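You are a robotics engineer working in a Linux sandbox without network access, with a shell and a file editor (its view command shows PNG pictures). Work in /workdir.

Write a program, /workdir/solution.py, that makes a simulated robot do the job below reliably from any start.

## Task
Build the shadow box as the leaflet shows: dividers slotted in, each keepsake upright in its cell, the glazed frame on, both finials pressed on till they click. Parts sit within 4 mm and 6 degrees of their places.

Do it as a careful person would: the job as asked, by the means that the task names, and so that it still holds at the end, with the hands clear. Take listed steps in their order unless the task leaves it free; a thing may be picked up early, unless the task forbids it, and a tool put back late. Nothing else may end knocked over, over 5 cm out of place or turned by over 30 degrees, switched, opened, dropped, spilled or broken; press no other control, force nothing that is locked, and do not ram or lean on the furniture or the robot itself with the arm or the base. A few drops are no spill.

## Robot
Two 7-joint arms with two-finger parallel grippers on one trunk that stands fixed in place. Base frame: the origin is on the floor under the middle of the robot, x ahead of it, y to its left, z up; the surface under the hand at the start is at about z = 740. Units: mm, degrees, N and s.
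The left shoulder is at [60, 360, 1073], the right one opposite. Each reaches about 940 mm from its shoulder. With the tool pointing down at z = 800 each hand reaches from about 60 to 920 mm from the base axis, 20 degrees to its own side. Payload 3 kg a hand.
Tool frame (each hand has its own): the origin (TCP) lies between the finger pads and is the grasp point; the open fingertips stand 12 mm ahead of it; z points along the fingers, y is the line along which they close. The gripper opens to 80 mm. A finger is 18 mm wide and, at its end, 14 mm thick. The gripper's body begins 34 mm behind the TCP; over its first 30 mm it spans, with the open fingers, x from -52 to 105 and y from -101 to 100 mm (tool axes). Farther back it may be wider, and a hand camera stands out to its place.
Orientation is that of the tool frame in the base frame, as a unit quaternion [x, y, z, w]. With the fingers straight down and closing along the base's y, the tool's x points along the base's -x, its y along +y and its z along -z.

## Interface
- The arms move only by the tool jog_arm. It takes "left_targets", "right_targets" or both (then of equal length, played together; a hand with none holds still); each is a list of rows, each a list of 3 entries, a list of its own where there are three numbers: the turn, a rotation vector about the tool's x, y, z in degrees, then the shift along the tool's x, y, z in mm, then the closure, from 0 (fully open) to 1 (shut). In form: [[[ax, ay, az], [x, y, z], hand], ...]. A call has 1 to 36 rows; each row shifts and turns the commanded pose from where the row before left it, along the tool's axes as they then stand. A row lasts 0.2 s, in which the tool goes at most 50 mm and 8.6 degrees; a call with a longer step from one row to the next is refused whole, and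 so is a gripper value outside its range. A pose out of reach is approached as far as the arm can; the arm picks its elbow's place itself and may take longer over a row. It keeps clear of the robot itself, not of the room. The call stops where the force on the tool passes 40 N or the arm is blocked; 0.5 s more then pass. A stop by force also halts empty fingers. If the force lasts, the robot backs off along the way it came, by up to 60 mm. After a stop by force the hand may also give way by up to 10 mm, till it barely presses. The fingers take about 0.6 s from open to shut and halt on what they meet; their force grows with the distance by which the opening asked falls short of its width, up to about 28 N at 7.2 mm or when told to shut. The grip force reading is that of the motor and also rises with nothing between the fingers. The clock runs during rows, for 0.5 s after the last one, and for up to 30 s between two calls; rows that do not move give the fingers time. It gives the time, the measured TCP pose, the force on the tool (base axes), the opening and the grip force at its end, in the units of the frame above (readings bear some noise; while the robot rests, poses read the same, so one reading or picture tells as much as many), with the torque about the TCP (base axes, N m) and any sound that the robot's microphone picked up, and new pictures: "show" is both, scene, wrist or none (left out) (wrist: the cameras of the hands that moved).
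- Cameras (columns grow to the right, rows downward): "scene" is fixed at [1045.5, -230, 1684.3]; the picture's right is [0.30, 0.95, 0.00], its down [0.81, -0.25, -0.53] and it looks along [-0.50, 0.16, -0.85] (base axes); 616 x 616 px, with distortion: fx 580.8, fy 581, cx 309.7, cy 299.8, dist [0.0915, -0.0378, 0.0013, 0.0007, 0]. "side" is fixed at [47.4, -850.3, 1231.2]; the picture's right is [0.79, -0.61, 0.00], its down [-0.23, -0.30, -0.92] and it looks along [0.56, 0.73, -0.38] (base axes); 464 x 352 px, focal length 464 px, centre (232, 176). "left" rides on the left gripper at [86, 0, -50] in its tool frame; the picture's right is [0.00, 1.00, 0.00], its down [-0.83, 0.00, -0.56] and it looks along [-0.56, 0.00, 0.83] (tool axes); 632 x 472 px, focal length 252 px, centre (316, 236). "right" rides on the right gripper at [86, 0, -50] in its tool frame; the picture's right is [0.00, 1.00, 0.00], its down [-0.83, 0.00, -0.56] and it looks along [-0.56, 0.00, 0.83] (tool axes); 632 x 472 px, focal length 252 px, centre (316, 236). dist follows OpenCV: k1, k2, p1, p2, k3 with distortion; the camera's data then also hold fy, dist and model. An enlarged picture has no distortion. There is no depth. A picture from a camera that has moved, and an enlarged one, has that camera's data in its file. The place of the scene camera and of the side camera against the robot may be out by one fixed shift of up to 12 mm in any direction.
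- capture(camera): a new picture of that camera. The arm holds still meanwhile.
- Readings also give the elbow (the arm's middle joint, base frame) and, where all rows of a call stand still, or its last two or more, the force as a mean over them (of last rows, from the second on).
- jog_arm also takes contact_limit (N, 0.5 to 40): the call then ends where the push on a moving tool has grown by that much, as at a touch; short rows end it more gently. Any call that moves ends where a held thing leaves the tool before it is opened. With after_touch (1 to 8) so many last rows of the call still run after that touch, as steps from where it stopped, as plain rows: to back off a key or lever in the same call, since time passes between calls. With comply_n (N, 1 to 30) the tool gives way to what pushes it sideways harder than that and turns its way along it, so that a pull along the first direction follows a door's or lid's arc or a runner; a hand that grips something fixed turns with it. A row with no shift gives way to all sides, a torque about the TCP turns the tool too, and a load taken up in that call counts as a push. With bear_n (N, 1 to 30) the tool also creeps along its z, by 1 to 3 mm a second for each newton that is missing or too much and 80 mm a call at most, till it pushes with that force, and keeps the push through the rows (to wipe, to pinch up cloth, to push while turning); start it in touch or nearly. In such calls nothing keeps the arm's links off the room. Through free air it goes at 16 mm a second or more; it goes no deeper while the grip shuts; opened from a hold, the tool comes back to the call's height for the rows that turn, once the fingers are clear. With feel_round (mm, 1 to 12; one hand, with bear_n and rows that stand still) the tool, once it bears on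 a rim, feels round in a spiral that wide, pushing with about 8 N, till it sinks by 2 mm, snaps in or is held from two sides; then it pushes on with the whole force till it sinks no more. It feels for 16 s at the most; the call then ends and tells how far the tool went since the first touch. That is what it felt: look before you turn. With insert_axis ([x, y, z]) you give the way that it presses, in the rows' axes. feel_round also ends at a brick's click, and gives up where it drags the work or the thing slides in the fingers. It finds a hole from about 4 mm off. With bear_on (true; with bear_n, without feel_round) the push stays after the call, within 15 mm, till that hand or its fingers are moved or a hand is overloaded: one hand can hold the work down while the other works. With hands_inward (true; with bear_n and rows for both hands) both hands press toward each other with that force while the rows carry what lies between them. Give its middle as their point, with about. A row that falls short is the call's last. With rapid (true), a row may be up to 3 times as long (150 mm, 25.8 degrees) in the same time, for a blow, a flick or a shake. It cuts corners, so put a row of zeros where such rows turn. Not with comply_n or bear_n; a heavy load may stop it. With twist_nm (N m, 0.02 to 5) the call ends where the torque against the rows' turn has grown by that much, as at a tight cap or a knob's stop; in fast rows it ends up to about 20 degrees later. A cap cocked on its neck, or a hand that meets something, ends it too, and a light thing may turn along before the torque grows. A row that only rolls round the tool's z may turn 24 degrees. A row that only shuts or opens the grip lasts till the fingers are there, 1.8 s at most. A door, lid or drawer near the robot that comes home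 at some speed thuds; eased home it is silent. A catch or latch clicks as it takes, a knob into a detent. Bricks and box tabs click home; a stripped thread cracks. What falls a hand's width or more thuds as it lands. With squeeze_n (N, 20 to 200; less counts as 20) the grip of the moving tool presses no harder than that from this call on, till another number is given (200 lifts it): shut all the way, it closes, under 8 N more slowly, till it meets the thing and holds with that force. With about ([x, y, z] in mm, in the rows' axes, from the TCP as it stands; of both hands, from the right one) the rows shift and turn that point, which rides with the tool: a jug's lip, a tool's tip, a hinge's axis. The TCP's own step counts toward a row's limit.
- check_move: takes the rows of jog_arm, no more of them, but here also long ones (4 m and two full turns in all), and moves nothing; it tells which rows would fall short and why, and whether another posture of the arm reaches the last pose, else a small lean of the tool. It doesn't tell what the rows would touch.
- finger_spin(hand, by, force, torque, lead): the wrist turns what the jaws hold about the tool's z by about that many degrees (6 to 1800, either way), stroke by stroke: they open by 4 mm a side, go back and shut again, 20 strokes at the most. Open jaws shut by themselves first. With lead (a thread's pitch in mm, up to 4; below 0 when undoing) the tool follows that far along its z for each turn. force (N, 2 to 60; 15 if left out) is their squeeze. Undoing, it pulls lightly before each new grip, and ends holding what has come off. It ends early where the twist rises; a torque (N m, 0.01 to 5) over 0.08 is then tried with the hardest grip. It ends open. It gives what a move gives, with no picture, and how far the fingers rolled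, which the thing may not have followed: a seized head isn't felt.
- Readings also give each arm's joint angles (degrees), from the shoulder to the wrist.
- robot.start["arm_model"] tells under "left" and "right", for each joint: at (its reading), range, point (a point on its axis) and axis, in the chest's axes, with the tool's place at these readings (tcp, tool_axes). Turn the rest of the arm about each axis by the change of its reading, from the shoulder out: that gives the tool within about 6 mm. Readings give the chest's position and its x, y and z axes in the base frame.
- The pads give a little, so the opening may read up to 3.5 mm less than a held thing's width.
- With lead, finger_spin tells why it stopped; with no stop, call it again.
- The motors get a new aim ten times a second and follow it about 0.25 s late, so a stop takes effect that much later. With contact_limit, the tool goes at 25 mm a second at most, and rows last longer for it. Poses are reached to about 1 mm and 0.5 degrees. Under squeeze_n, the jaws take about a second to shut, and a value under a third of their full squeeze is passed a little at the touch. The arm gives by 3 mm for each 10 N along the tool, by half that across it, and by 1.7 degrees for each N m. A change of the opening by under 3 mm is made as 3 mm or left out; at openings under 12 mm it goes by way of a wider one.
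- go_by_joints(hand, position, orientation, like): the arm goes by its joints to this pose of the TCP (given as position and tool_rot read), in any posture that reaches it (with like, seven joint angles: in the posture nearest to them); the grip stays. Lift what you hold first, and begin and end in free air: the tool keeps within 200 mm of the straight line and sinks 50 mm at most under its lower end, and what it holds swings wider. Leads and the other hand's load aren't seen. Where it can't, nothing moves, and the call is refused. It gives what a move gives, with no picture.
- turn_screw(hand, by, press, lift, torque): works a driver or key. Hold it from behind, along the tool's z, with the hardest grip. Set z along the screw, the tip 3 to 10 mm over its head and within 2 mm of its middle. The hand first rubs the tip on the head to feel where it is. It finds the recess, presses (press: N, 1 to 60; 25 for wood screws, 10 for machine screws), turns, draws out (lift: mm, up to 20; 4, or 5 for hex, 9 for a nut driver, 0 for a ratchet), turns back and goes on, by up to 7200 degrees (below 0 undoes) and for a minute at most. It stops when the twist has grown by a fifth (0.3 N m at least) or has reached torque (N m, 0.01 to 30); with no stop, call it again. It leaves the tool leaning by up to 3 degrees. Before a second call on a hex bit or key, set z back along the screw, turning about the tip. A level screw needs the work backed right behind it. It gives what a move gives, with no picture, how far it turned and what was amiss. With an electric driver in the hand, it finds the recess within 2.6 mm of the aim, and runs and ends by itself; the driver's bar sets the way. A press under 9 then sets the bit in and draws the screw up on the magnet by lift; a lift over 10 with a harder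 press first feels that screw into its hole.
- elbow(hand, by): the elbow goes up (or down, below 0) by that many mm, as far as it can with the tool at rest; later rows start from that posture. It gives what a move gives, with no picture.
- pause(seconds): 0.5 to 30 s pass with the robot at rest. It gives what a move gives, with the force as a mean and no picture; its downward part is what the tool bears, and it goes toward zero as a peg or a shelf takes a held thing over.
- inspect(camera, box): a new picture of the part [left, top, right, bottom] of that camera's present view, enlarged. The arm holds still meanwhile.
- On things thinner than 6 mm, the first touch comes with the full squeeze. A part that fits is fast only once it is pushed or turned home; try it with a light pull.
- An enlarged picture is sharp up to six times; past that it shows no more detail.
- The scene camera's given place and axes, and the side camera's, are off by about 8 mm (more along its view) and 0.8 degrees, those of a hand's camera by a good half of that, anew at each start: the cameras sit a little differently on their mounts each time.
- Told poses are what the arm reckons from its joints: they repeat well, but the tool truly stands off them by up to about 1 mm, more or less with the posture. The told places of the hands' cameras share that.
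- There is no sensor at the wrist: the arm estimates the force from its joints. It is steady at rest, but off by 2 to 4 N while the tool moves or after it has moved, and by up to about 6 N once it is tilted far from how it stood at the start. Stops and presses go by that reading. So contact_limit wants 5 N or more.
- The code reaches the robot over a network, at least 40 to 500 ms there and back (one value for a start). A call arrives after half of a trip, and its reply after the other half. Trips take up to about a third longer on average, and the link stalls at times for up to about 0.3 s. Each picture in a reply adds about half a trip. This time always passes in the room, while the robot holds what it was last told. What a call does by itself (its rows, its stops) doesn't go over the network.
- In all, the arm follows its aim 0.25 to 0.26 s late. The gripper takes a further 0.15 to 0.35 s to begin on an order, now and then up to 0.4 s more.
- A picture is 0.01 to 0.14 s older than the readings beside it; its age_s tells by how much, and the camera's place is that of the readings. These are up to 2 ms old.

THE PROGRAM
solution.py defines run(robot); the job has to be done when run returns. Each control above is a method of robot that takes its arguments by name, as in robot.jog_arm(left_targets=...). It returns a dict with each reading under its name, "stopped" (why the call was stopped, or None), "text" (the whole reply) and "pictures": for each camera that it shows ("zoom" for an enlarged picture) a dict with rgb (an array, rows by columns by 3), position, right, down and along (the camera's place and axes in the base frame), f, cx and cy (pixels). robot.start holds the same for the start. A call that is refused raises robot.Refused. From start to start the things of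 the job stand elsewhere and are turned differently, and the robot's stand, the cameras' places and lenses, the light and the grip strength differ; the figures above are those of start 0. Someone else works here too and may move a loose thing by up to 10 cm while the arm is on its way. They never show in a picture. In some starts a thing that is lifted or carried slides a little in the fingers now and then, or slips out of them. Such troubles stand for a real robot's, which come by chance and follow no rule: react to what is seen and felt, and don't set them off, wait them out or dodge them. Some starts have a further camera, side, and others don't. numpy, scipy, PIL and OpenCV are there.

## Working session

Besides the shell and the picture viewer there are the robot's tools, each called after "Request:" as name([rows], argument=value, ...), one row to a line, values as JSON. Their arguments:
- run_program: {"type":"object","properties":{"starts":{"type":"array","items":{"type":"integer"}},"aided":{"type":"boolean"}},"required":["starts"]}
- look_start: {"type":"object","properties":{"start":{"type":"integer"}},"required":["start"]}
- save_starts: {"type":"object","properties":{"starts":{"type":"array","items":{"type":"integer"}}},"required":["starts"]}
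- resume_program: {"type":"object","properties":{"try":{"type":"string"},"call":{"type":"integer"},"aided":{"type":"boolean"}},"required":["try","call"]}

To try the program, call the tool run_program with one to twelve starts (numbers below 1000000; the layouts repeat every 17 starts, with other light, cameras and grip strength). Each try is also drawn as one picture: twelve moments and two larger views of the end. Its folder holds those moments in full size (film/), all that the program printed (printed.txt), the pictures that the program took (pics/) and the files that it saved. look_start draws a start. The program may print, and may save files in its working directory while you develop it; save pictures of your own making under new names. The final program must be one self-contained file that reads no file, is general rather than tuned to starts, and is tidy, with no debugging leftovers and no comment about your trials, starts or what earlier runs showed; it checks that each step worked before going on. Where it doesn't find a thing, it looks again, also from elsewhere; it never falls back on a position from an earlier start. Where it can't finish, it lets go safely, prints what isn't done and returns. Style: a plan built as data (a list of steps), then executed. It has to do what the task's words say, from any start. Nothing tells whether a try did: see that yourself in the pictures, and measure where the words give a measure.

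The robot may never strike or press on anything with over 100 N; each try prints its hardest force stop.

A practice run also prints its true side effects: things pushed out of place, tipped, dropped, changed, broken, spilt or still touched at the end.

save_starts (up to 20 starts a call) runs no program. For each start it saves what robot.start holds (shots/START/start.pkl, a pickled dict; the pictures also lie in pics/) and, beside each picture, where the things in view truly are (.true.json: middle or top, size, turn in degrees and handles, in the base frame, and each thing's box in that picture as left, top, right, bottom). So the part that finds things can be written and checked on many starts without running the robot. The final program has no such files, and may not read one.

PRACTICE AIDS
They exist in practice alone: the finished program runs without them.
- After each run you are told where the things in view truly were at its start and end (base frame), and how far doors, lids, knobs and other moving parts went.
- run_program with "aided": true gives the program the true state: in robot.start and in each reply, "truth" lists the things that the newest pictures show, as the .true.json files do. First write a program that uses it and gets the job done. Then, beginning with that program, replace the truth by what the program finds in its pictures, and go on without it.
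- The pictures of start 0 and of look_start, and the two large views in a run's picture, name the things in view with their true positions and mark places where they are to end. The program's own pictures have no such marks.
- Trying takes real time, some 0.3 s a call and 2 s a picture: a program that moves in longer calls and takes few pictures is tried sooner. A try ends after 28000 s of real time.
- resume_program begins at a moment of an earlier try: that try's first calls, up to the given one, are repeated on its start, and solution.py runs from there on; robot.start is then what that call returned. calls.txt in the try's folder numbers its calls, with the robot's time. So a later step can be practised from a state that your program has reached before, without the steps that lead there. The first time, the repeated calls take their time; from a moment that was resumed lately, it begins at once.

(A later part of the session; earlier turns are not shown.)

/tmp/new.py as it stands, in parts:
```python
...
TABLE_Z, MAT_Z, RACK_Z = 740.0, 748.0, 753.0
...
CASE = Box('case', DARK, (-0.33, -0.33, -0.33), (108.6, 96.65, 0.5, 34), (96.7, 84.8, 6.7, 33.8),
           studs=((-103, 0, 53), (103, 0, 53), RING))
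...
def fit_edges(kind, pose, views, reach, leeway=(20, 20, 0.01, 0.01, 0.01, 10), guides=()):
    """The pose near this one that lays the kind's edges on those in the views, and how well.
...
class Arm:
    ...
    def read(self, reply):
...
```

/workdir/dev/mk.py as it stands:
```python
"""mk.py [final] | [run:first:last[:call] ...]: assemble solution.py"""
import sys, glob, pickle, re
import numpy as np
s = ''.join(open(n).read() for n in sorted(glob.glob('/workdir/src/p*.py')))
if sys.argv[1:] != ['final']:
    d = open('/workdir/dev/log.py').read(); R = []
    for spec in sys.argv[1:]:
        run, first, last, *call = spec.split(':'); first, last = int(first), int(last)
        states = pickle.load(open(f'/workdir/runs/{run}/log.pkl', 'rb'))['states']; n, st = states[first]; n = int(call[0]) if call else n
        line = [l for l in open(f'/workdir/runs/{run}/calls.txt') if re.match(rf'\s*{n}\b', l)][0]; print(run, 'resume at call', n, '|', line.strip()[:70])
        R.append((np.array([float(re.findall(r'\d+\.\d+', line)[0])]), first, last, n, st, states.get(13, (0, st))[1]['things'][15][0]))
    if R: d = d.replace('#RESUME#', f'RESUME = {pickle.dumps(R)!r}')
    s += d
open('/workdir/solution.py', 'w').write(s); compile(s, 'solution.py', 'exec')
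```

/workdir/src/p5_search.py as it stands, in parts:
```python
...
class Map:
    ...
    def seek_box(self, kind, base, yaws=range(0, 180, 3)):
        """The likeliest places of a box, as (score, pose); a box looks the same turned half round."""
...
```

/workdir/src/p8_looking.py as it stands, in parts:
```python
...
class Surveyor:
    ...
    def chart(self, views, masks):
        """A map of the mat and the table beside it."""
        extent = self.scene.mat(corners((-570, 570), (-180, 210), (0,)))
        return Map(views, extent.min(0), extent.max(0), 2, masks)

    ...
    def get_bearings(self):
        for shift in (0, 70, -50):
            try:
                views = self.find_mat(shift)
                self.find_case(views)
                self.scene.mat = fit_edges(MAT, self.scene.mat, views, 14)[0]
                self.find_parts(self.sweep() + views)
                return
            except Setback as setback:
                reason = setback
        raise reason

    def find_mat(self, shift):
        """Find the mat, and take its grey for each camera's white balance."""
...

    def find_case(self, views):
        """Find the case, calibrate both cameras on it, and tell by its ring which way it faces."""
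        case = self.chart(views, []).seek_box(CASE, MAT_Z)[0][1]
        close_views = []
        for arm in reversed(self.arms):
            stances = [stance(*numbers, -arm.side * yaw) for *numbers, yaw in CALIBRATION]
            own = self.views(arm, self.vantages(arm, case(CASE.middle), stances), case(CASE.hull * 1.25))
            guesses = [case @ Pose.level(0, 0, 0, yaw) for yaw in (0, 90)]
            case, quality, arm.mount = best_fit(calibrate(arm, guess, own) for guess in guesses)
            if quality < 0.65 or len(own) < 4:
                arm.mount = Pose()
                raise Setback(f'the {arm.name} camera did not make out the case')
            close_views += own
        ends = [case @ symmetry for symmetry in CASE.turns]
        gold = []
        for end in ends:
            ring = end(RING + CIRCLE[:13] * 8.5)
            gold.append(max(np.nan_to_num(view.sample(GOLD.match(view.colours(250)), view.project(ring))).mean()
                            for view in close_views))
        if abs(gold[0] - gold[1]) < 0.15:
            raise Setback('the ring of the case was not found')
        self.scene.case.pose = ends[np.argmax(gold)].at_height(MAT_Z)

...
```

```bash
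cd /workdir; python - <<'E'
p='src/p8_looking.py'; s=open(p).read()
def sub(old,new):
    global s
    assert s.count(old)==1,old
    s=s.replace(old,new)
sub("""        for shift in (0, 70, -50):
            try:
                views = self.find_mat(shift)
                self.find_case(views)
""","""        \"\"\"A poor calibration is done over; if it stays poor, it is as good as that arm allows.\"\"\"
        for shift, least_quality in ((0, 0.65), (70, 0.55), (-50, 0.45)):
            try:
                views = self.find_mat(shift)
                self.find_case(views, least_quality)
""")
sub("def find_case(self, views):","def find_case(self, views, least_quality):")
sub("""        case = self.chart(views, []).seek_box(CASE, MAT_Z)[0][1]
""","""        case = fit_edges(CASE, self.chart(views, []).seek_box(CASE, MAT_Z)[0][1], views, 36)[0]
""")
sub("if quality < 0.65 or len(own) < 4:","if quality < least_quality or len(own) < 4:")
open(p,'w').write(s)
E
cat dev/log.py; cat src/p9*
```

```text
# ================================================================ DEV ONLY
import pickle, time, traceback, functools
np.set_printoptions(suppress=True, precision=1, linewidth=200)
_J = []; _F = None; _T = {}; _N = [0, 0.0]; _V = []; _SUM = []
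def _log(*a): print(f'[{_N[0]}]', *a, file=_F, flush=True)
def _P(p): return 'None' if p is None else f'{p.p} yaw {p.yaw:.1f} tilt {p.tilt:.1f}'
class _Robot:
    def __init__(s, r): s._r = r; s.start = r.start; s.Refused = r.Refused; s._note(r.start)
    def _note(s, r):
        if r.get('truth'):
            _T['now'] = r['truth']
    def __getattr__(s, n):
        def f(**k):
            try: r = getattr(s._r, n)(**k)
            except s.Refused as e: _log('      REFUSED', n, str(e)[:300]); _SUM.append('REFUSED'); _N[0] += 1; raise
            _N[0] += 1; s._note(r)
            extra = [l.replace('the force on the tool changed by as much as was asked; the commanded pose now lies on the ', 'TOUCH ')[:300] for l in r['text'].split('\n') if not l.startswith(('left_', 'right_', 'chest', 'time_s', 'stops so')) and 'joints allow' not in l and l.strip()]
            if n == 'go_by_joints': _log('      UNWIND', _J[-1][2 + (k['hand'] == 'right')][3], r[k['hand'] + '_joint angles'], r[k['hand'] + '_position'], extra); _SUM.append('U')
            if n in ('jog_arm', 'elbow', 'go_by_joints'): _J.append((_N[0], n, *[(r[h + '_position'], r[h + '_tool_rot'], r[h + '_elbow'], r[h + '_joint angles']) for h in ('left', 'right')]))
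            if n == 'elbow': _log('      elbow', k, _J[-2][2 + (k['hand'] == 'right')][2], r[k['hand'] + '_elbow'], extra)
            if any('leant' in e for e in extra) and 'LEANT' not in _SUM: _SUM.append('LEANT')
            if n == 'jog_arm':
                h = 'left' if 'left_targets' in k else 'right'; o = {a: b for a, b in k.items() if 'targets' not in a}
                if extra or o: _log('      jog', h, o, r[h + '_position'], 'F', r[h + '_ft_force'], 'w', r[h + '_gripper_width'], extra)
            elif n == 'check_move' and any('short' in x for x in r): _log('      check', r['text'][:160].replace('\n', ' '))
            return r
        return f
_KEY = {'ink bottle': 'bottle', 'watch face': 'watch', 'cotton reel': 'reel', 'china knob': 'knob', 'glazed frame': 'frame', 'long divider': 'teal', 'short divider': 'yellow'}
def _truth(kind, pose):
    ts = [t for t in _T.get('now', []) if _KEY.get(kind.name, kind.name) in t['name']]
    if not ts or pose is None: return ''
    m = pose(kind.middle if kind is not CASE else (0, 9.5, 26.5)); t = min(ts, key=lambda t: np.linalg.norm(m - t['centre']))
    return f"ERR {m - t['centre']} true tilt {t['tilt']} yaw {t['yaw']}"
def _wrap(owner, name, after=None, before=None):
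    old = owner[name] if isinstance(owner, dict) else getattr(owner, name)
    def new(*a, **k):
        if before: before(*a, **k)
        r = old(*a, **k)
        if after: after(r, *a, **k)
        return r
    if isinstance(owner, dict): owner[name] = new
    else: setattr(owner, name, new)
def _vinit(r, v, picture, arm):
    p = dict(picture); p['png'] = cv2.imencode('.png', p.pop('rgb'))[1]; v.n = _N[0]
    v.rec = dict(pic=p, n=_N[0], hand=arm.name, tool=(v.tool.p, v.tool.R), opening=v.opening, load=v.load, truth=_T.get('now')); _V.append(v.rec)
_wrap(View, '__init__', _vinit)
_wrap(Setback, '__init__', lambda r, s, *a: (_log('  SETBACK', *a), _SUM.append(f'{_N[0]}:' + str(a[0]).replace('the ', '')[:40])))
_wrap(globals(), 'calibrate', lambda r, arm, *a: _log('  calibrate', arm.name, _P(r[0]), f'q {r[1]:.2f}', r[2].p))
_FITS = []
def _fe(r, kind, pose, views, reach, *a, **k):
    _log('    edges', kind.name, [v.n for v in views], 'shift', r[0].p - pose.p, f'{r[0].yaw - pose.yaw:.2f} tilt {r[0].tilt:.1f} q {r[1]:.2f}', _truth(kind, r[0]))
    _FITS.append(dict(kind=kind.name, start=(pose.p, pose.R), end=(r[0].p, r[0].R), views=[v.n for v in views], reach=reach))
_wrap(globals(), 'fit_edges', _fe)
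def _fr(r, patches, pose, reach, *a):
    kind = patches[0].kind
    _log('    round', kind.name, [p.view.n for p in patches], 'shift', r(kind.middle) - pose(kind.middle), f'tilt {r.tilt:.0f} like', np.array([p.likeness(r) for p in patches]), _truth(kind, r))
    _FITS.append(dict(kind=kind.name, start=(pose.p, pose.R), end=(r.p, r.R), views=[p.view.n for p in patches], reach=reach, known=[(t.kind.name, t.pose.p, t.pose.R) for t in _T['b'].scene.known()]))
_wrap(globals(), 'fit_round', _fr)
def _fd(r, patches, pose):
    kind = patches[0].kind
    _log('    divider', kind.name, [p.view.n for p in patches], 'shift', r(kind.middle) - pose(kind.middle), _P(r), 'like', np.array([p.likeness(r) for p in patches]), _truth(kind, r))
_wrap(globals(), 'fit_fallen', _fd)
_wrap(Builder, 'take_over', lambda r, s, t, tr: _log('  handed', [(a.name, a.elbow, a.joints) for a in s.arms]), lambda s, t, tr: _SUM.append(f'{_N[0]}:relay'))
_wrap(Surveyor, '__init__', lambda r, s, *a: _T.__setitem__('b', s))
_wrap(Surveyor, 'assign', lambda r, s, t, *a: _log('  assign', t.kind.name, r, _P(t.pose)))
_wrap(Builder, 'slide', before=lambda s, t, g: (_log('  SLIDE', t.kind.name, g - t.pose.p), _SUM.append(f'{_N[0]}:slide')))
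_wrap(Builder, 'set_aside', before=lambda s, t, *a: (_log('  ASIDE', t.kind.name), _SUM.append(f'{_N[0]}:aside {t.kind.name}')))
_wrap(Surveyor, 'examine', lambda r, s, t, *a, **k: _log('  examined', t.kind.name, _P(t.pose), _truth(t.kind, t.pose)))
_wrap(Builder, 'misplacement', lambda r, s, t, p: _log('  misplacement', np.array(r)))
def _state(s):
    return dict(arms={a.name: (a.mount.p, a.mount.R, a.white_balance) for a in s.arms}, mat=s.scene.mat and (s.scene.mat.p, s.scene.mat.R),
                things=[[q and (q.p, q.R) for q in (t.pose, t.place)] for t in (s.scene.case, s.scene.rack, *s.scene.parts)])
_STATES = {}
def _step(s, step):
    i = PLAN.index(step) if step in PLAN else 13; _log('STEP', i, step)
    if i in _STATES: _SUM.append(f'{_N[0]}:redo {step.kind.name[:6]}')
    _STATES.setdefault(i, (_N[0], _state(s)))
_wrap(Surveyor, 'shift_of', lambda r, s, t, v: _log('    shift_of', t.kind.name, r[:2] if r[2] < 9 else 'UNSEEN'))
_wrap(Surveyor, 'settle', lambda r, s, k, ps, p: _log('    settle', len(ps), _P(r), 'up ratio', round(evidence(ps, r) / (1e-9 + evidence(ps, p)), 3)))
_wrap(Builder, 'carry_out', before=_step)
_wrap(Builder, 'pick_up', lambda r, s, t, tr: _log('  picked', f'w {tr.arm.opening}', 'short', tr.arm.load.pose.inverse.p - tr.grip.pose.p),
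      lambda s, t, tr: _log('  transfer', tr.arm.name, f'cost {tr.cost:.1f} open {tr.opening} drop {tr.drop}', 'grip', tr.grip.pose.p, 'pick', tr.pick.p, tr.arm.attitude(tr.pick), 'put', tr.put.p, tr.arm.attitude(tr.put)))
_wrap(Builder, 'align', lambda r, s, arm, g: _log('    align', arm.measured.p - g.p, (arm.attitude(arm.measured) - arm.attitude(g)).round(2).tolist(), 'aim', arm.aim.p - g.p))
def _final(rb):
    b = _T['b']; T = rb.capture(camera='scene')['truth']; c = [t for t in T if 'case' in t['name']]
    if not c or not b.scene.case.pose: return _SUM.insert(0, 'NO CASE SEEN')
    c = c[0]; C = Pose.level(*c['centre'][:2], 748, wrapped(c['yaw'], b.scene.case.pose.yaw, 180)) @ Pose((0, -9.5, 0)); out = []
    for st in PLAN:
        g = (C @ st.place)(st.kind.middle); ts = [t for t in T if _KEY.get(st.kind.name, st.kind.name) in t['name']]
        if not ts: out.append(st.kind.name[:6] + '?'); continue
        t = min(ts, key=lambda t: np.linalg.norm(g - t['centre'])); e = t['centre'] - g
        _log('FINAL', st.kind.name, e, t['tilt'])
        if 2.5 < np.linalg.norm(e) < 60 or (t['tilt'] > 3 and np.linalg.norm(e) < 60): out.append(f"{st.kind.name[:6]}{e}t{t['tilt']}")
    _SUM.insert(0, 'FINAL ' + ' '.join(out))
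_run = run
_print = print
def print(*a, **k): _print(*([str(a[0])[:90], str(a[1])[:30]] if a and str(a[0]).startswith('Stopped') else a), **k)
RESUME = None
#RESUME#
def run(robot):
    global _F, PLAN
    _F = open('log.txt', 'w'); t0 = time.time(); _T['now'] = None; _T.pop('now')
    if RESUME:
        _, first, LAST, n, st, HOME = min(pickle.loads(RESUME), key=lambda r: np.abs(r[0] - np.r_[robot.start['time_s'], robot.start['left_position'], robot.start['right_position']][:len(r[0])]).sum()); _N[0] = n
        def bearings(s):
            for a in s.arms: a.mount = Pose(*st['arms'][a.name][:2]); a.white_balance = st['arms'][a.name][2]
            s.scene.mat = Pose(*st['mat'])
            for t, (p, q) in zip((s.scene.case, s.scene.rack, *s.scene.parts), st['things']): t.pose, t.place = p and Pose(*p), q and Pose(*q)
            s.todo = PLAN[first:LAST + 1]; s.scene.frame.home = Pose(*HOME) if HOME else None
            if 'HOOK' in globals(): HOOK(s)
        Surveyor.get_bearings = bearings
    try:
        rb = _Robot(robot)
        if RESUME: rb.start = dict(robot.pause(seconds=0.5), pictures={h: robot.capture(camera=h)['pictures'][h] for h in ('left', 'right')})
        _run(rb)
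        if 'now' in _T: _final(rb)
    except Exception: _log(traceback.format_exc()); print(traceback.format_exc()[-600:])
    finally:
        pickle.dump(dict(views=_V, joints=_J, fits=_FITS, states=_STATES, end=_state(_T['b'])), open('log.pkl', 'wb'))
        print(f'{time.time() - t0:.0f}s cpu {time.process_time():.0f}s n {_N[0]}', '; '.join(_SUM)[:330])


# ---------------------------------------------------------------- building

ATTEMPTS = 12   # moves and checks that one step may take
AMENDMENTS = 4  # times that keepsakes are put right again
TOUCH = 7       # N at which a hand that feels its way stops
GIVE = 1.8      # by how much arm and pads yield before a thing slides


class Builder(Surveyor):
    """Carries out the steps. Each action moves the work on by one stage and tells if it is done."""

    def __init__(self, robot):
        super().__init__(robot)
        self.todo, self.amendments = list(PLAN), 0

    def build(self):
        self.get_bearings()
        while self.todo:
            self.carry_out(self.todo[0])
            done = self.todo.pop(0)
            if any(step.action == 'lay_on' for step in (done, *self.todo[:1])):
                self.amend()

    def carry_out(self, step):
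        scene = self.scene
        goal = (scene.case.pose @ step.place).p
        free = [part for part in scene.parts if part.kind is step.kind and not part.place]
        thing = min(free, key=lambda part: np.linalg.norm(part.middle - goal) if part.pose else np.inf)
        reason, setbacks = 'it did not come to rest in its place', 0
        for attempt in range(ATTEMPTS):
            try:
                if attempt and not self.covered():
                    self.examine(scene.landmark)
                self.examine(thing, 40 * (setbacks % 3))
                if getattr(self, step.action)(thing, step.place):
                    if step in PLAN:
                        thing.pose, thing.place = scene.case.pose @ step.place, step.place
                    return
            except Setback as setback:
                reason, setbacks = str(setback), setbacks + 1
                self.let_go()
                thing.astray = True
        raise Setback(reason)

    def amend(self):
        """Just before and after the frame goes on: add the steps that bring shifted keepsakes back."""
        scene, frame = self.scene, self.scene.frame
        self.examine(scene.landmark)
        cells = [(step, part) for step, part in zip(PLAN, scene.parts) if step.action == 'stand_in']
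        shifts = np.array([self.shift_of(part, scene.landmark.views) for _, part in cells])
        if frame.place:     # a small shift of them all is the frame's play on its pegs
            shifts -= np.clip(np.median(shifts, 0), -1.2, 1.2)
        strays = [(step, part) for (step, part), shift in zip(cells, shifts) if np.linalg.norm(shift) > 3
                  and not (self.look_closely(part, 0) and self.stands(part, step.place, 3))]
        if not strays or self.amendments == AMENDMENTS:
            return
        self.amendments += 1
        steps = [step for step, _ in strays]
        for _, part in strays:
            part.place = None
        if frame.place:
            frame.place, home = None, scene.case.pose.inverse @ frame.home
            steps = [Step('take_off', FRAME, *home.p.round(), home.yaw), *steps, PLAN[scene.parts.index(frame)]]
        self.todo[:0] = steps

    def covered(self):
        """Whether the case lies under a frame that is not yet known to be seated."""
        case, frame = self.scene.case, self.scene.frame
        return frame.pose and not frame.place and np.linalg.norm(frame.pose.p - case.pose.p) < 80

    # ------------------------------------------------------------ the leaflet's actions

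    def slot_in(self, divider, place):
        """Being longer than the hollow, a divider stands on the floor only if it is in its slots."""
        aside, above = self.misplacement(divider, place)
        if aside < 6 and above < 2.5:
            return True
        self.transfer(divider, place)
        return False

    def stand_in(self, keepsake, place):
        if self.stands(keepsake, place, 2.5):
            return True
        if self.stands(keepsake, place, 18) and not self.plan(keepsake, place):
            self.slide(keepsake, (self.scene.case.pose @ place).p)
        else:
            self.transfer(keepsake, place)
        return False

    def lay_on(self, frame, place):
        """Only with both pegs through its holes does the frame lie flat on the rim."""
        aside, above = self.misplacement(frame, place)
        if aside > 10 or above > 2.5:
            self.transfer(frame, place)
            return False
        goal = self.scene.case.pose @ place
        frame.place = place
        self.scene.update(frame, Pose.level(*frame.pose.p[:2], goal.p[2], wrapped(frame.pose.yaw, goal.yaw, 180)))
        return True

    def take_off(self, frame, place):
        if not self.covered():
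            return True
        self.transfer(frame, place)
        return False

    def press_on(self, finial, place):
        aside, above = self.misplacement(finial, place)
        if aside > 6 or above > 4:
            self.transfer(finial, place)
            return False
        if not finial.clicked:
            finial.pose = Pose((self.scene.case.pose @ place).p)
            arm = self.touch(finial, Planner(self.scene, finial).presses(self.arms))
            clicks = arm.clicks
            for force in (20, 26, 30):
                if arm.clicks == clicks:
                    arm.move(arm.aim, rest=10, bear_n=force)
            self.back_off(arm)
            finial.clicked, finial.presses = arm.clicks > clicks, finial.presses + 1
        if not finial.clicked and finial.presses == 3:
            print('A finial is on its peg and pressed hard, but no click was heard.')
            return True
        return finial.clicked

    def stands(self, keepsake, place, tolerance):
        aside, above = self.misplacement(keepsake, place)
        return aside < tolerance and above < 3 and keepsake.pose.tilt < 12

    def misplacement(self, thing, place):
        """By how much the thing is beside and above its place."""
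        goal, kind = self.scene.case.pose @ place, thing.kind
        points = kind.hull if kind.solids else kind.middle[None]
        offsets = min(((thing.pose @ symmetry)(points) - goal(points) for symmetry in kind.turns),
                      key=np.linalg.norm)
        return np.linalg.norm(offsets[:, :2], axis=1).max(), np.abs(offsets[:, 2]).max()

    # ------------------------------------------------------------ from one place to another

    def feasible(self, transfer):
        """Whether the arms can follow the whole way."""
        arm = transfer.arm
        self.make_way_for(arm)
        way = [*self.way(arm, transfer.approach), transfer.pick, *self.way(arm, transfer.put, transfer.pick)]
        return arm.can_follow(way) and (not transfer.handed or self.feasible(transfer.handed))

    def choose(self, transfers):
        return next(filter(self.feasible, transfers[:30]), None)

    def plan(self, thing, place):
        """A transfer that takes the thing straight to its place, if there is one."""
        kind, planner = thing.kind, Planner(self.scene, thing)
        goals = [(0, self.scene.case.pose @ place @ symmetry) for symmetry in kind.turns]
        if isinstance(kind, Box):
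            return (self.choose(planner.best(self.arms, kind.grips, goals))
                    or self.choose(planner.relays(self.arms, goals)))
        if thing.pose.tilt < 45:
            return self.choose(planner.best(self.arms, kind.grips, goals, range(0, 28, 2)))
        return None

    def detours(self, thing, near):
        """Lists of transfers, the most useful first, that set the thing on the mat as nearly upright as can be."""
        kind, tilt, planner = thing.kind, thing.pose.tilt, Planner(self.scene, thing)
        if tilt < 45:
            yield planner.best(self.arms, kind.grips, planner.resting(near, [0]))
        if isinstance(kind, Round):
            if tilt > 125:
                yield planner.relays(self.arms, planner.resting(near, [0]))
            if tilt > 45:
                yield planner.best(self.arms, kind.turning_grips, planner.resting(thing.middle, range(-110, 111, 10)),
                                   range(0, 9, 2))
            yield planner.best(self.arms, planner.pinches(), planner.resting(thing.middle, [tilt]))

    def transfer(self, thing, place):
        """Bring the thing to its place, or else to a spot from where that can be done."""
        case, transfer = self.scene.case, self.plan(thing, place)
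        if not transfer:
            return self.set_aside(thing, (case.pose @ place).p * (1, 0.5, 1) - X * 150)
        arm = transfer.arm
        in_case = case.pose.inverse @ transfer.put @ transfer.grip.pose.inverse
        if not self.covered():
            # The same hand, turned the same way, shares its errors between looking and placing.
            self.look_closely(self.scene.landmark, arm.attitude(transfer.put)[3], [arm])
        self.pick_up(thing, transfer)
        self.carry(arm, case.pose @ in_case)
        if thing.kind is not FRAME:
            self.check_case(arm)
        clicks = arm.clicks
        self.set_down(arm, case.pose @ in_case, transfer.drop)
        thing.clicked = arm.clicks > clicks

    def set_aside(self, thing, near):
        transfer = next(filter(None, map(self.choose, self.detours(thing, near))), None)
        if not transfer:
            raise Setback(f'no hand can get at the {thing.kind.name}')
        goal = transfer.put @ transfer.grip.pose.inverse
        self.pick_up(thing, transfer)
        self.carry(transfer.arm, goal)
        self.set_down(transfer.arm, goal, transfer.drop)

    # ------------------------------------------------------------ taking

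    def align(self, arm, goal):
        """Go to the goal, and again till the arm also reads that it is there."""
        for _ in range(4):
            error = arm.measured.inverse @ goal
            if np.linalg.norm(error(SPHERE * 50) - SPHERE * 50, axis=1).max() < 0.6:
                break
            if arm.aim is goal:
                arm.aim = arm.measured
            self.go(arm, goal, rest=3)
        arm.aim = goal

    @staticmethod
    def feel(arm, goal):
        """Go gently to the goal or till a touch; gives how far off the goal still is."""
        arm.move(goal, pace=3, contact_limit=TOUCH)
        return np.linalg.norm(arm.measured.p - goal.p)

    @staticmethod
    def back_off(arm):
        arm.move(arm.aim.shifted(Z * 35), pace=10, rest=2)
        arm.aim = arm.measured

    def pick_up(self, thing, transfer):
        if transfer.handed:
            return self.take_over(thing, transfer)
        arm = transfer.arm
        arm.width = transfer.opening
        self.travel(arm, transfer.approach)
        self.align(arm, arm.aim)
        self.check_unmoved(thing, arm)
        self.seize(thing, transfer)
        thing.home = thing.home or thing.pose
        self.go(arm, arm.aim.shifted(Z * 20), pace=8)

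    def take_over(self, thing, transfer):
        """The other hand picks the thing up and holds it out; this one takes it from there."""
        giver, arm = transfer.handed.arm, transfer.arm
        self.pick_up(thing, transfer.handed)
        self.carry(giver, transfer.pick @ transfer.grip.pose.inverse)
        self.align(giver, giver.aim)
        arm.width = transfer.opening
        try:
            self.cross(arm, transfer.approach)
            self.align(arm, transfer.pick @ Pose(-Z * 35))
            self.seize(thing, transfer)
        except Setback:
            arm.move(transfer.approach)
            self.park(arm)
            raise
        arm.load.origin, giver.load = transfer.put, None
        giver.grip(transfer.handed.grip.width + 15)
        self.go(giver, giver.aim @ Pose(-Z * 90), pace=15)

    def seize(self, thing, transfer):
        """Feel the way to the pick and close the fingers."""
        arm, grip, name = transfer.arm, transfer.grip, thing.kind.name
        if all(self.feel(arm, transfer.pick) > 3.5 for _ in range(2)):
            raise Setback(f'the fingers met something on their way to the {name}')
        arm.grip(0)
        if abs(arm.opening - grip.width) > min(10 if grip.improvised else 3.5, grip.width / 2):
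            arm.grip(transfer.opening)
            raise Setback(f'the fingers missed the {name}')
        short = transfer.pick.inverse(arm.measured.p) * (1, 0, 1)
        arm.load = Load(thing, (grip.pose @ Pose(short)).inverse, arm.measured, arm.opening)

    def check_unmoved(self, thing, arm):
        """A last glance; it is left out where a closer look has just proved it wrong."""
        kind = thing.kind
        if thing.missed_at is not None and np.linalg.norm(thing.middle - thing.missed_at) < 2.5:
            return
        if isinstance(kind, Round):
            shift = self.shift_of(thing, [arm.look(thing.middle + SPHERE * 34)])
        elif thing.pose.tilt > 15:
            return
        else:
            pose, quality = fit_edges(kind, thing.pose, [arm.look()], 5, (2, 2, 0.01, 0.01, 0.01, 1))
            shift = pose.p - thing.pose.p if quality > 0.2 else np.inf
        if np.linalg.norm(shift) > 4:
            thing.missed_at = thing.middle
            raise Setback(f'the {kind.name} has been moved')

    # ------------------------------------------------------------ setting down

    def carry(self, arm, goal):
        """Bring the held thing high over this pose."""
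        self.travel(arm, self.aloft(arm, goal @ arm.load.pose.inverse), pace=30, spin=6)
        self.check_hold(arm)

    @staticmethod
    def check_hold(arm):
        if not arm.holds():
            raise Setback(f'the {arm.load.thing.kind.name} slipped')

    def check_case(self, arm):
        landmark = self.scene.landmark
        pose, quality = fit_edges(landmark.kind, landmark.pose, [arm.look()], 5, (2, 2, 1, 0.01, 0.01, 0.7),
                                  self.scene.guides(landmark))
        if quality < 0.2 or np.linalg.norm(pose.p - landmark.pose.p) > 4:
            raise Setback('the case has been moved')

    def set_down(self, arm, goal, drop):
        """Lower the held thing to this pose and let go."""
        thing = arm.load.thing
        seated = self.lower(arm, goal @ arm.load.pose.inverse, drop)
        self.check_hold(arm)
        if not seated:
            raise Setback(f'the {thing.kind.name} would not go down')
        self.release(arm, arm.opening + Planner.RELEASE)
        thing.pose = thing.pose.shifted(-Z * drop)

    def lower(self, arm, put, drop=0):
        """Lower the loaded hand to this pose, feeling for the way where it is stopped; tells if it got there."""
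        kind = arm.load.thing.kind
        slack = 12 if isinstance(kind, Round) and kind is not FINIAL else 5
        arm.move(self.aloft(arm, put))
        self.align(arm, put.shifted(Z * {FRAME: 22, FINIAL: 11}.get(kind, 31 - drop)))
        for height in kind.catches:
            self.sway_past(arm, put.shifted(Z * height), 1.6)
        for sway in (1.6, 2.8):
            if self.feel(arm, put.shifted(-Z)) < slack:
                return True
            self.sway_past(arm, put.at_height(arm.measured.p[2]), sway)
        return self.feel(arm, put.shifted(-Z)) < slack

    @staticmethod
    def sway_past(arm, pose, sway):
        """Sink slowly past this pose, swaying every way, so that edges find their slots and holes their pegs."""
        strokes = [pose.shifted(turn(Z * 150 * count) @ X * sway + Z * up)
                   for count, up in enumerate(np.linspace(2.5, -2.5, 31))]
        arm.move(pose.shifted(Z * 2.5), *strokes, pose.shifted(-Z * 2.5), pace=sway, contact_limit=12)

    def release(self, arm, opening):
        load, arm.load = arm.load, None
        load.thing.pose, load.thing.astray = arm.measured @ load.pose, False
        arm.grip(opening)
        self.back_off(arm)

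    def let_go(self):
        """Put back what a hand still holds, and lift the hands clear."""
        for arm in self.arms:
            if arm.holds():
                arm.move(*self.way(arm, arm.load.origin)[:2], pace=30)
                self.lower(arm, arm.load.origin)
                self.release(arm, arm.opening + 8)
            elif arm.load:
                lost = arm.measured @ arm.load.pose
                arm.load.thing.pose, arm.load = Pose.level(*lost.p[:2], MAT_Z, lost.yaw), None
            arm.move(self.aloft(arm, arm.aim))

    # ------------------------------------------------------------ with shut fingers

    def touch(self, thing, transfers):
        """Set shut fingers on the thing by one of these transfers; gives the arm."""
        transfer = self.choose(transfers)
        if not transfer:
            raise Setback(f'no hand can get at the {thing.kind.name}')
        arm = transfer.arm
        arm.width = 0
        self.travel(arm, transfer.put.shifted(Z * 6))
        self.align(arm, arm.aim)
        if not arm.move(arm.aim.shifted(-Z * 14), pace=1.5, contact_limit=5):
            raise Setback(f'the {thing.kind.name} was not felt')
        return arm

    def slide(self, thing, goal):
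        """Take a keepsake along the floor of its cell by pressing on it."""
        way, planner = (goal - thing.pose.p) * (1, 1, 0), Planner(self.scene, thing)
        arm = self.touch(thing, planner.nudges(self.arms, way)[:15] + planner.presses(self.arms))
        arm.move(arm.aim, arm.aim, arm.aim.shifted(way + unit(way) * GIVE), pace=1, rest=2, bear_n=6)
        thing.pose = Pose(goal)
        self.back_off(arm)


def run(robot):
    builder = Builder(robot)
    try:
        builder.build()
    except (Setback, robot.Refused) as trouble:
        print(f'Stopped: {trouble}. Not done:', '; '.join(map(str, builder.todo)))
    try:
        builder.let_go()
        for arm in builder.arms:
            builder.park(arm)
    except (Setback, robot.Refused) as trouble:
        print(f'The hands are not parked: {trouble}.')
```

```bash
cd /workdir; python dev/mk.py
```

```text
(no output)
```

Request:
run_program(starts=[233], aided=true)

```text
start 233: the program ran to its end; ended at 1395 s after 849 calls; force stops 1, the hardest at 40 N; side effects: none; picture: runs/072_start233/film.png
truly, at the start (base frame, mm): shadow box case middle [499.0, 0.0, 774.0], turned -90.0 degrees; long teal divider middle [494.0, 270.0, 766.0], turned -90.0 degrees; short yellow divider middle [562.0, 270.0, 766.0], turned -90.0 degrees; long teal divider middle [528.0, 270.0, 766.0], turned -90.0 degrees; short yellow divider middle [596.0, 270.0, 766.0], turned -90.0 degrees; red cotton reel middle [287.0, 45.0, 760.0], turned -84.0 degrees; white watch face middle [310.0, 122.0, 753.0], turned -96.0 degrees; tiny green ink bottle middle [507.0, 431.0, 756.0], turned 13.0 degrees; orange toadstool middle [373.0, 396.0, 761.0], turned 35.0 degrees; pink cast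 rose middle [308.0, -95.0, 757.0], turned -170.0 degrees; blue thimble middle [318.0, 263.0, 759.0], turned 176.0 degrees; gold cog middle [357.0, 314.0, 754.0], turned -165.0 degrees; purple china knob middle [411.0, 183.0, 759.0], turned -5.0 degrees; small brown nest middle [569.0, 403.0, 760.0], turned 20.0 degrees; glazed gold frame middle [510.0, -275.0, 754.0], turned -90.0 degrees; black finial middle [355.0, 0.0, 756.0], turned 108.0 degrees
truly, at the end (base frame, mm): shadow box case middle [522.0, 4.0, 774.0], turned -100.0 degrees; long teal divider middle [542.0, 0.0, 767.0], turned -100.0 degrees; short yellow divider middle [508.0, -26.0, 767.0], turned -10.0 degrees; long teal divider middle [485.0, 11.0, 767.0], turned -100.0 degrees; short yellow divider middle [520.0, 38.0, 767.0], turned -10.0 degrees; red cotton reel middle [584.0, 64.0, 766.0], turned -84.0 degrees; white watch face middle [563.0, -4.0, 759.0], turned -104.0 degrees; tiny green ink bottle middle [557.0, -71.0, 766.0], turned 79.0 degrees; orange toadstool middle [530.0, 56.0, 770.0], turned 74.0 degrees; pink cast rose middle [506.0, 3.0, 763.0], turned -140.0 degrees; blue thimble middle [499.0, -61.0, 765.0], turned -171.0 degrees; gold cog middle [469.0, 79.0, 760.0], turned -178.0 degrees; purple china knob middle [450.0, 14.0, 765.0], turned 30.0 degrees; small brown nest middle [445.0, -46.0, 766.0], turned 9.0 degrees; glazed gold frame middle [499.0, 4.0, 805.0], turned -91.0 degrees; black finial middle [355.0, 0.0, 756.0], turned 108.0 degrees
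Stopped: no hand can get at the glazed frame. Not done: lay on the glazed frame at (0,
1462s cpu 139s n 849 FINAL watch [-6.8  0.4 -0.5]t0 cotton[ 2.8  3.4 -0.5]t0 thimbl[-2.2 -1.7  0. ]t0 rose[-6.6 -2.6  0.2]t0 toadst[  5.9 -14.6   3. ]t76 nest[0.9 3.3 0. ]t0 china [-5.5 -1.7 -0.5]t0 cog[ 2.  -1.7  0. ]t0 glazed[-13.6  -1.6  17.2]t11; 22:right camera did not make out case; 684:glazed frame has been moved; 734:glazed frame has been mo
```

```bash
cd /workdir; cat runs/072_start233/printed.txt; grep -n "calibrate\|STEP\|SETBACK\|misplacement\|SLIDE\|ASIDE\|UNWIND" runs/072_start233/log.txt | cut -c1-200
```

```text
Stopped: no hand can get at the glazed frame. Not done: lay on the glazed frame at (0,
1462s cpu 139s n 849 FINAL watch [-6.8  0.4 -0.5]t0 cotton[ 2.8  3.4 -0.5]t0 thimbl[-2.2 -1.7  0. ]t0 rose[-6.6 -2.6  0.2]t0 toadst[  5.9 -14.6   3. ]t76 nest[0.9 3.3 0. ]t0 china [-5.5 -1.7 -0.5]t0 cog[ 2.  -1.7  0. ]t0 glazed[-13.6  -1.6  17.2]t11; 22:right camera did not make out case; 684:glazed frame has been moved; 734:glazed frame has been mo
2:[22]   calibrate right [491.8   1.9 747.9] yaw 90.1 tilt 0.0 q 0.59 [-1.1  1.7 -6.2]
3:[22]   calibrate right [495.2  11.2 747.8] yaw 179.5 tilt 0.0 q 0.22 [ -6.3   6.4 -24.3]
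4:[22]   SETBACK the right camera did not make out the case
6:[45]   calibrate right [491.7   1.7 747.9] yaw 90.1 tilt 0.0 q 0.57 [-0.9  1.6 -6.7]
7:[45]   calibrate right [498.2  11.9 747.9] yaw 179.8 tilt 0.0 q 0.16 [ -8.    7.  -26.4]
10:[60]   calibrate left [490.3   1.  748. ] yaw 89.4 tilt 0.0 q 0.93 [-5.9  1.3 12.9]
11:[60]   calibrate left [492.9  16.6 748.1] yaw 179.4 tilt 0.0 q 0.34 [ 0.9 -5.3  9.2]
29:[89] STEP 0 slot in the long divider at (0, 29)
35:[94]   misplacement [271.2   1. ]
56:[131]   misplacement [2.2 0. ]
57:[131] STEP 1 slot in the long divider at (0, -29)
63:[137]   misplacement [278.2   1. ]
84:[173]   misplacement [1.5 0. ]
85:[173] STEP 2 slot in the short divider at (33, 0)
91:[179]   misplacement [394.1   1. ]
114:[216]   misplacement [1. 0.]
115:[216] STEP 3 slot in the short divider at (-33, 0)
121:[222]   misplacement [327.7   1. ]
144:[260]   misplacement [1.7 0. ]
145:[260] STEP 4 stand in the ink bottle at (66, 58)
149:[266]   misplacement [499.2   9.7]
150:[266]   misplacement [499.2   9.7]
167:[308]   misplacement [1.5 0.8]
168:[308] STEP 5 stand in the watch face at (0, 58)
171:[315]   misplacement [271.4   5.7]
172:[315]   misplacement [271.4   5.7]
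188:[350]   misplacement [1.1 0.6]
189:[350] STEP 6 stand in the cotton reel at (-66, 58)
192:[357]   misplacement [267.2   6.4]
193:[357]   misplacement [267.2   6.4]
209:[394]   misplacement [1.3 0.1]
210:[394] STEP 7 stand in the thimble at (66, 0)
213:[402]   misplacement [371.6   5.9]
214:[402]   misplacement [371.6   5.9]
230:[435]   misplacement [1.2 1.4]
231:[435] STEP 8 stand in the rose at (0, 0)
234:[442]   misplacement [208.    5.7]
235:[442]   misplacement [208.    5.7]
252:[477]   misplacement [0.3 0.1]
253:[477] STEP 9 stand in the toadstool at (-66, 0)
258:[487]   misplacement [350.7   5.6]
259:[487]   misplacement [350.7   5.6]
275:[525]   misplacement [1.2 0.2]
276:[525] STEP 10 stand in the nest at (66, -58)
279:[531]   misplacement [484.9   5.5]
280:[531]   misplacement [484.9   5.5]
296:[569]   misplacement [0.6 0.2]
297:[569] STEP 11 stand in the china knob at (0, -58)
300:[577]   misplacement [181.6   6. ]
301:[577]   misplacement [181.6   6. ]
317:[614]   misplacement [1.1 0.1]
318:[614] STEP 12 stand in the cog at (-66, -58)
322:[623]   misplacement [257.7   7.7]
323:[623]   misplacement [257.7   7.7]
339:[658]   misplacement [0.9 0.6]
352:[663] STEP 13 lay on the glazed frame at (0, 0)
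359:[671]   misplacement [280.8  34. ]
365:[684]   SETBACK the glazed frame has been moved
375:[696]   misplacement [278.4  34. ]
392:[727]   misplacement [4.  2.7]
396:[734]   SETBACK the glazed frame has been moved
403:[741]   misplacement [3.6 2.7]
416:[760]   misplacement [4.2 3.6]
428:[781]   SETBACK the glazed frame would not go down
440:[800]   misplacement [12.1 37.6]
441:[800]   ASIDE glazed frame
442:[800]   SETBACK no hand can get at the glazed frame
449:[807]   misplacement [11.5 38.7]
450:[807]   ASIDE glazed frame
451:[807]   SETBACK no hand can get at the glazed frame
458:[814]   misplacement [10.4 38.8]
459:[814]   ASIDE glazed frame
460:[814]   SETBACK no hand can get at the glazed frame
467:[821]   misplacement [12.2 38.2]
468:[821]   ASIDE glazed frame
469:[821]   SETBACK no hand can get at the glazed frame
476:[828]   misplacement [11.5 38.8]
477:[828]   ASIDE glazed frame
478:[828]   SETBACK no hand can get at the glazed frame
485:[835]   misplacement [10.3 38.3]
486:[835]   ASIDE glazed frame
487:[835]   SETBACK no hand can get at the glazed frame
494:[842]   misplacement [12.4 37.2]
495:[842]   ASIDE glazed frame
496:[842]   SETBACK no hand can get at the glazed frame
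497:[844]   SETBACK no hand can get at the glazed frame
```

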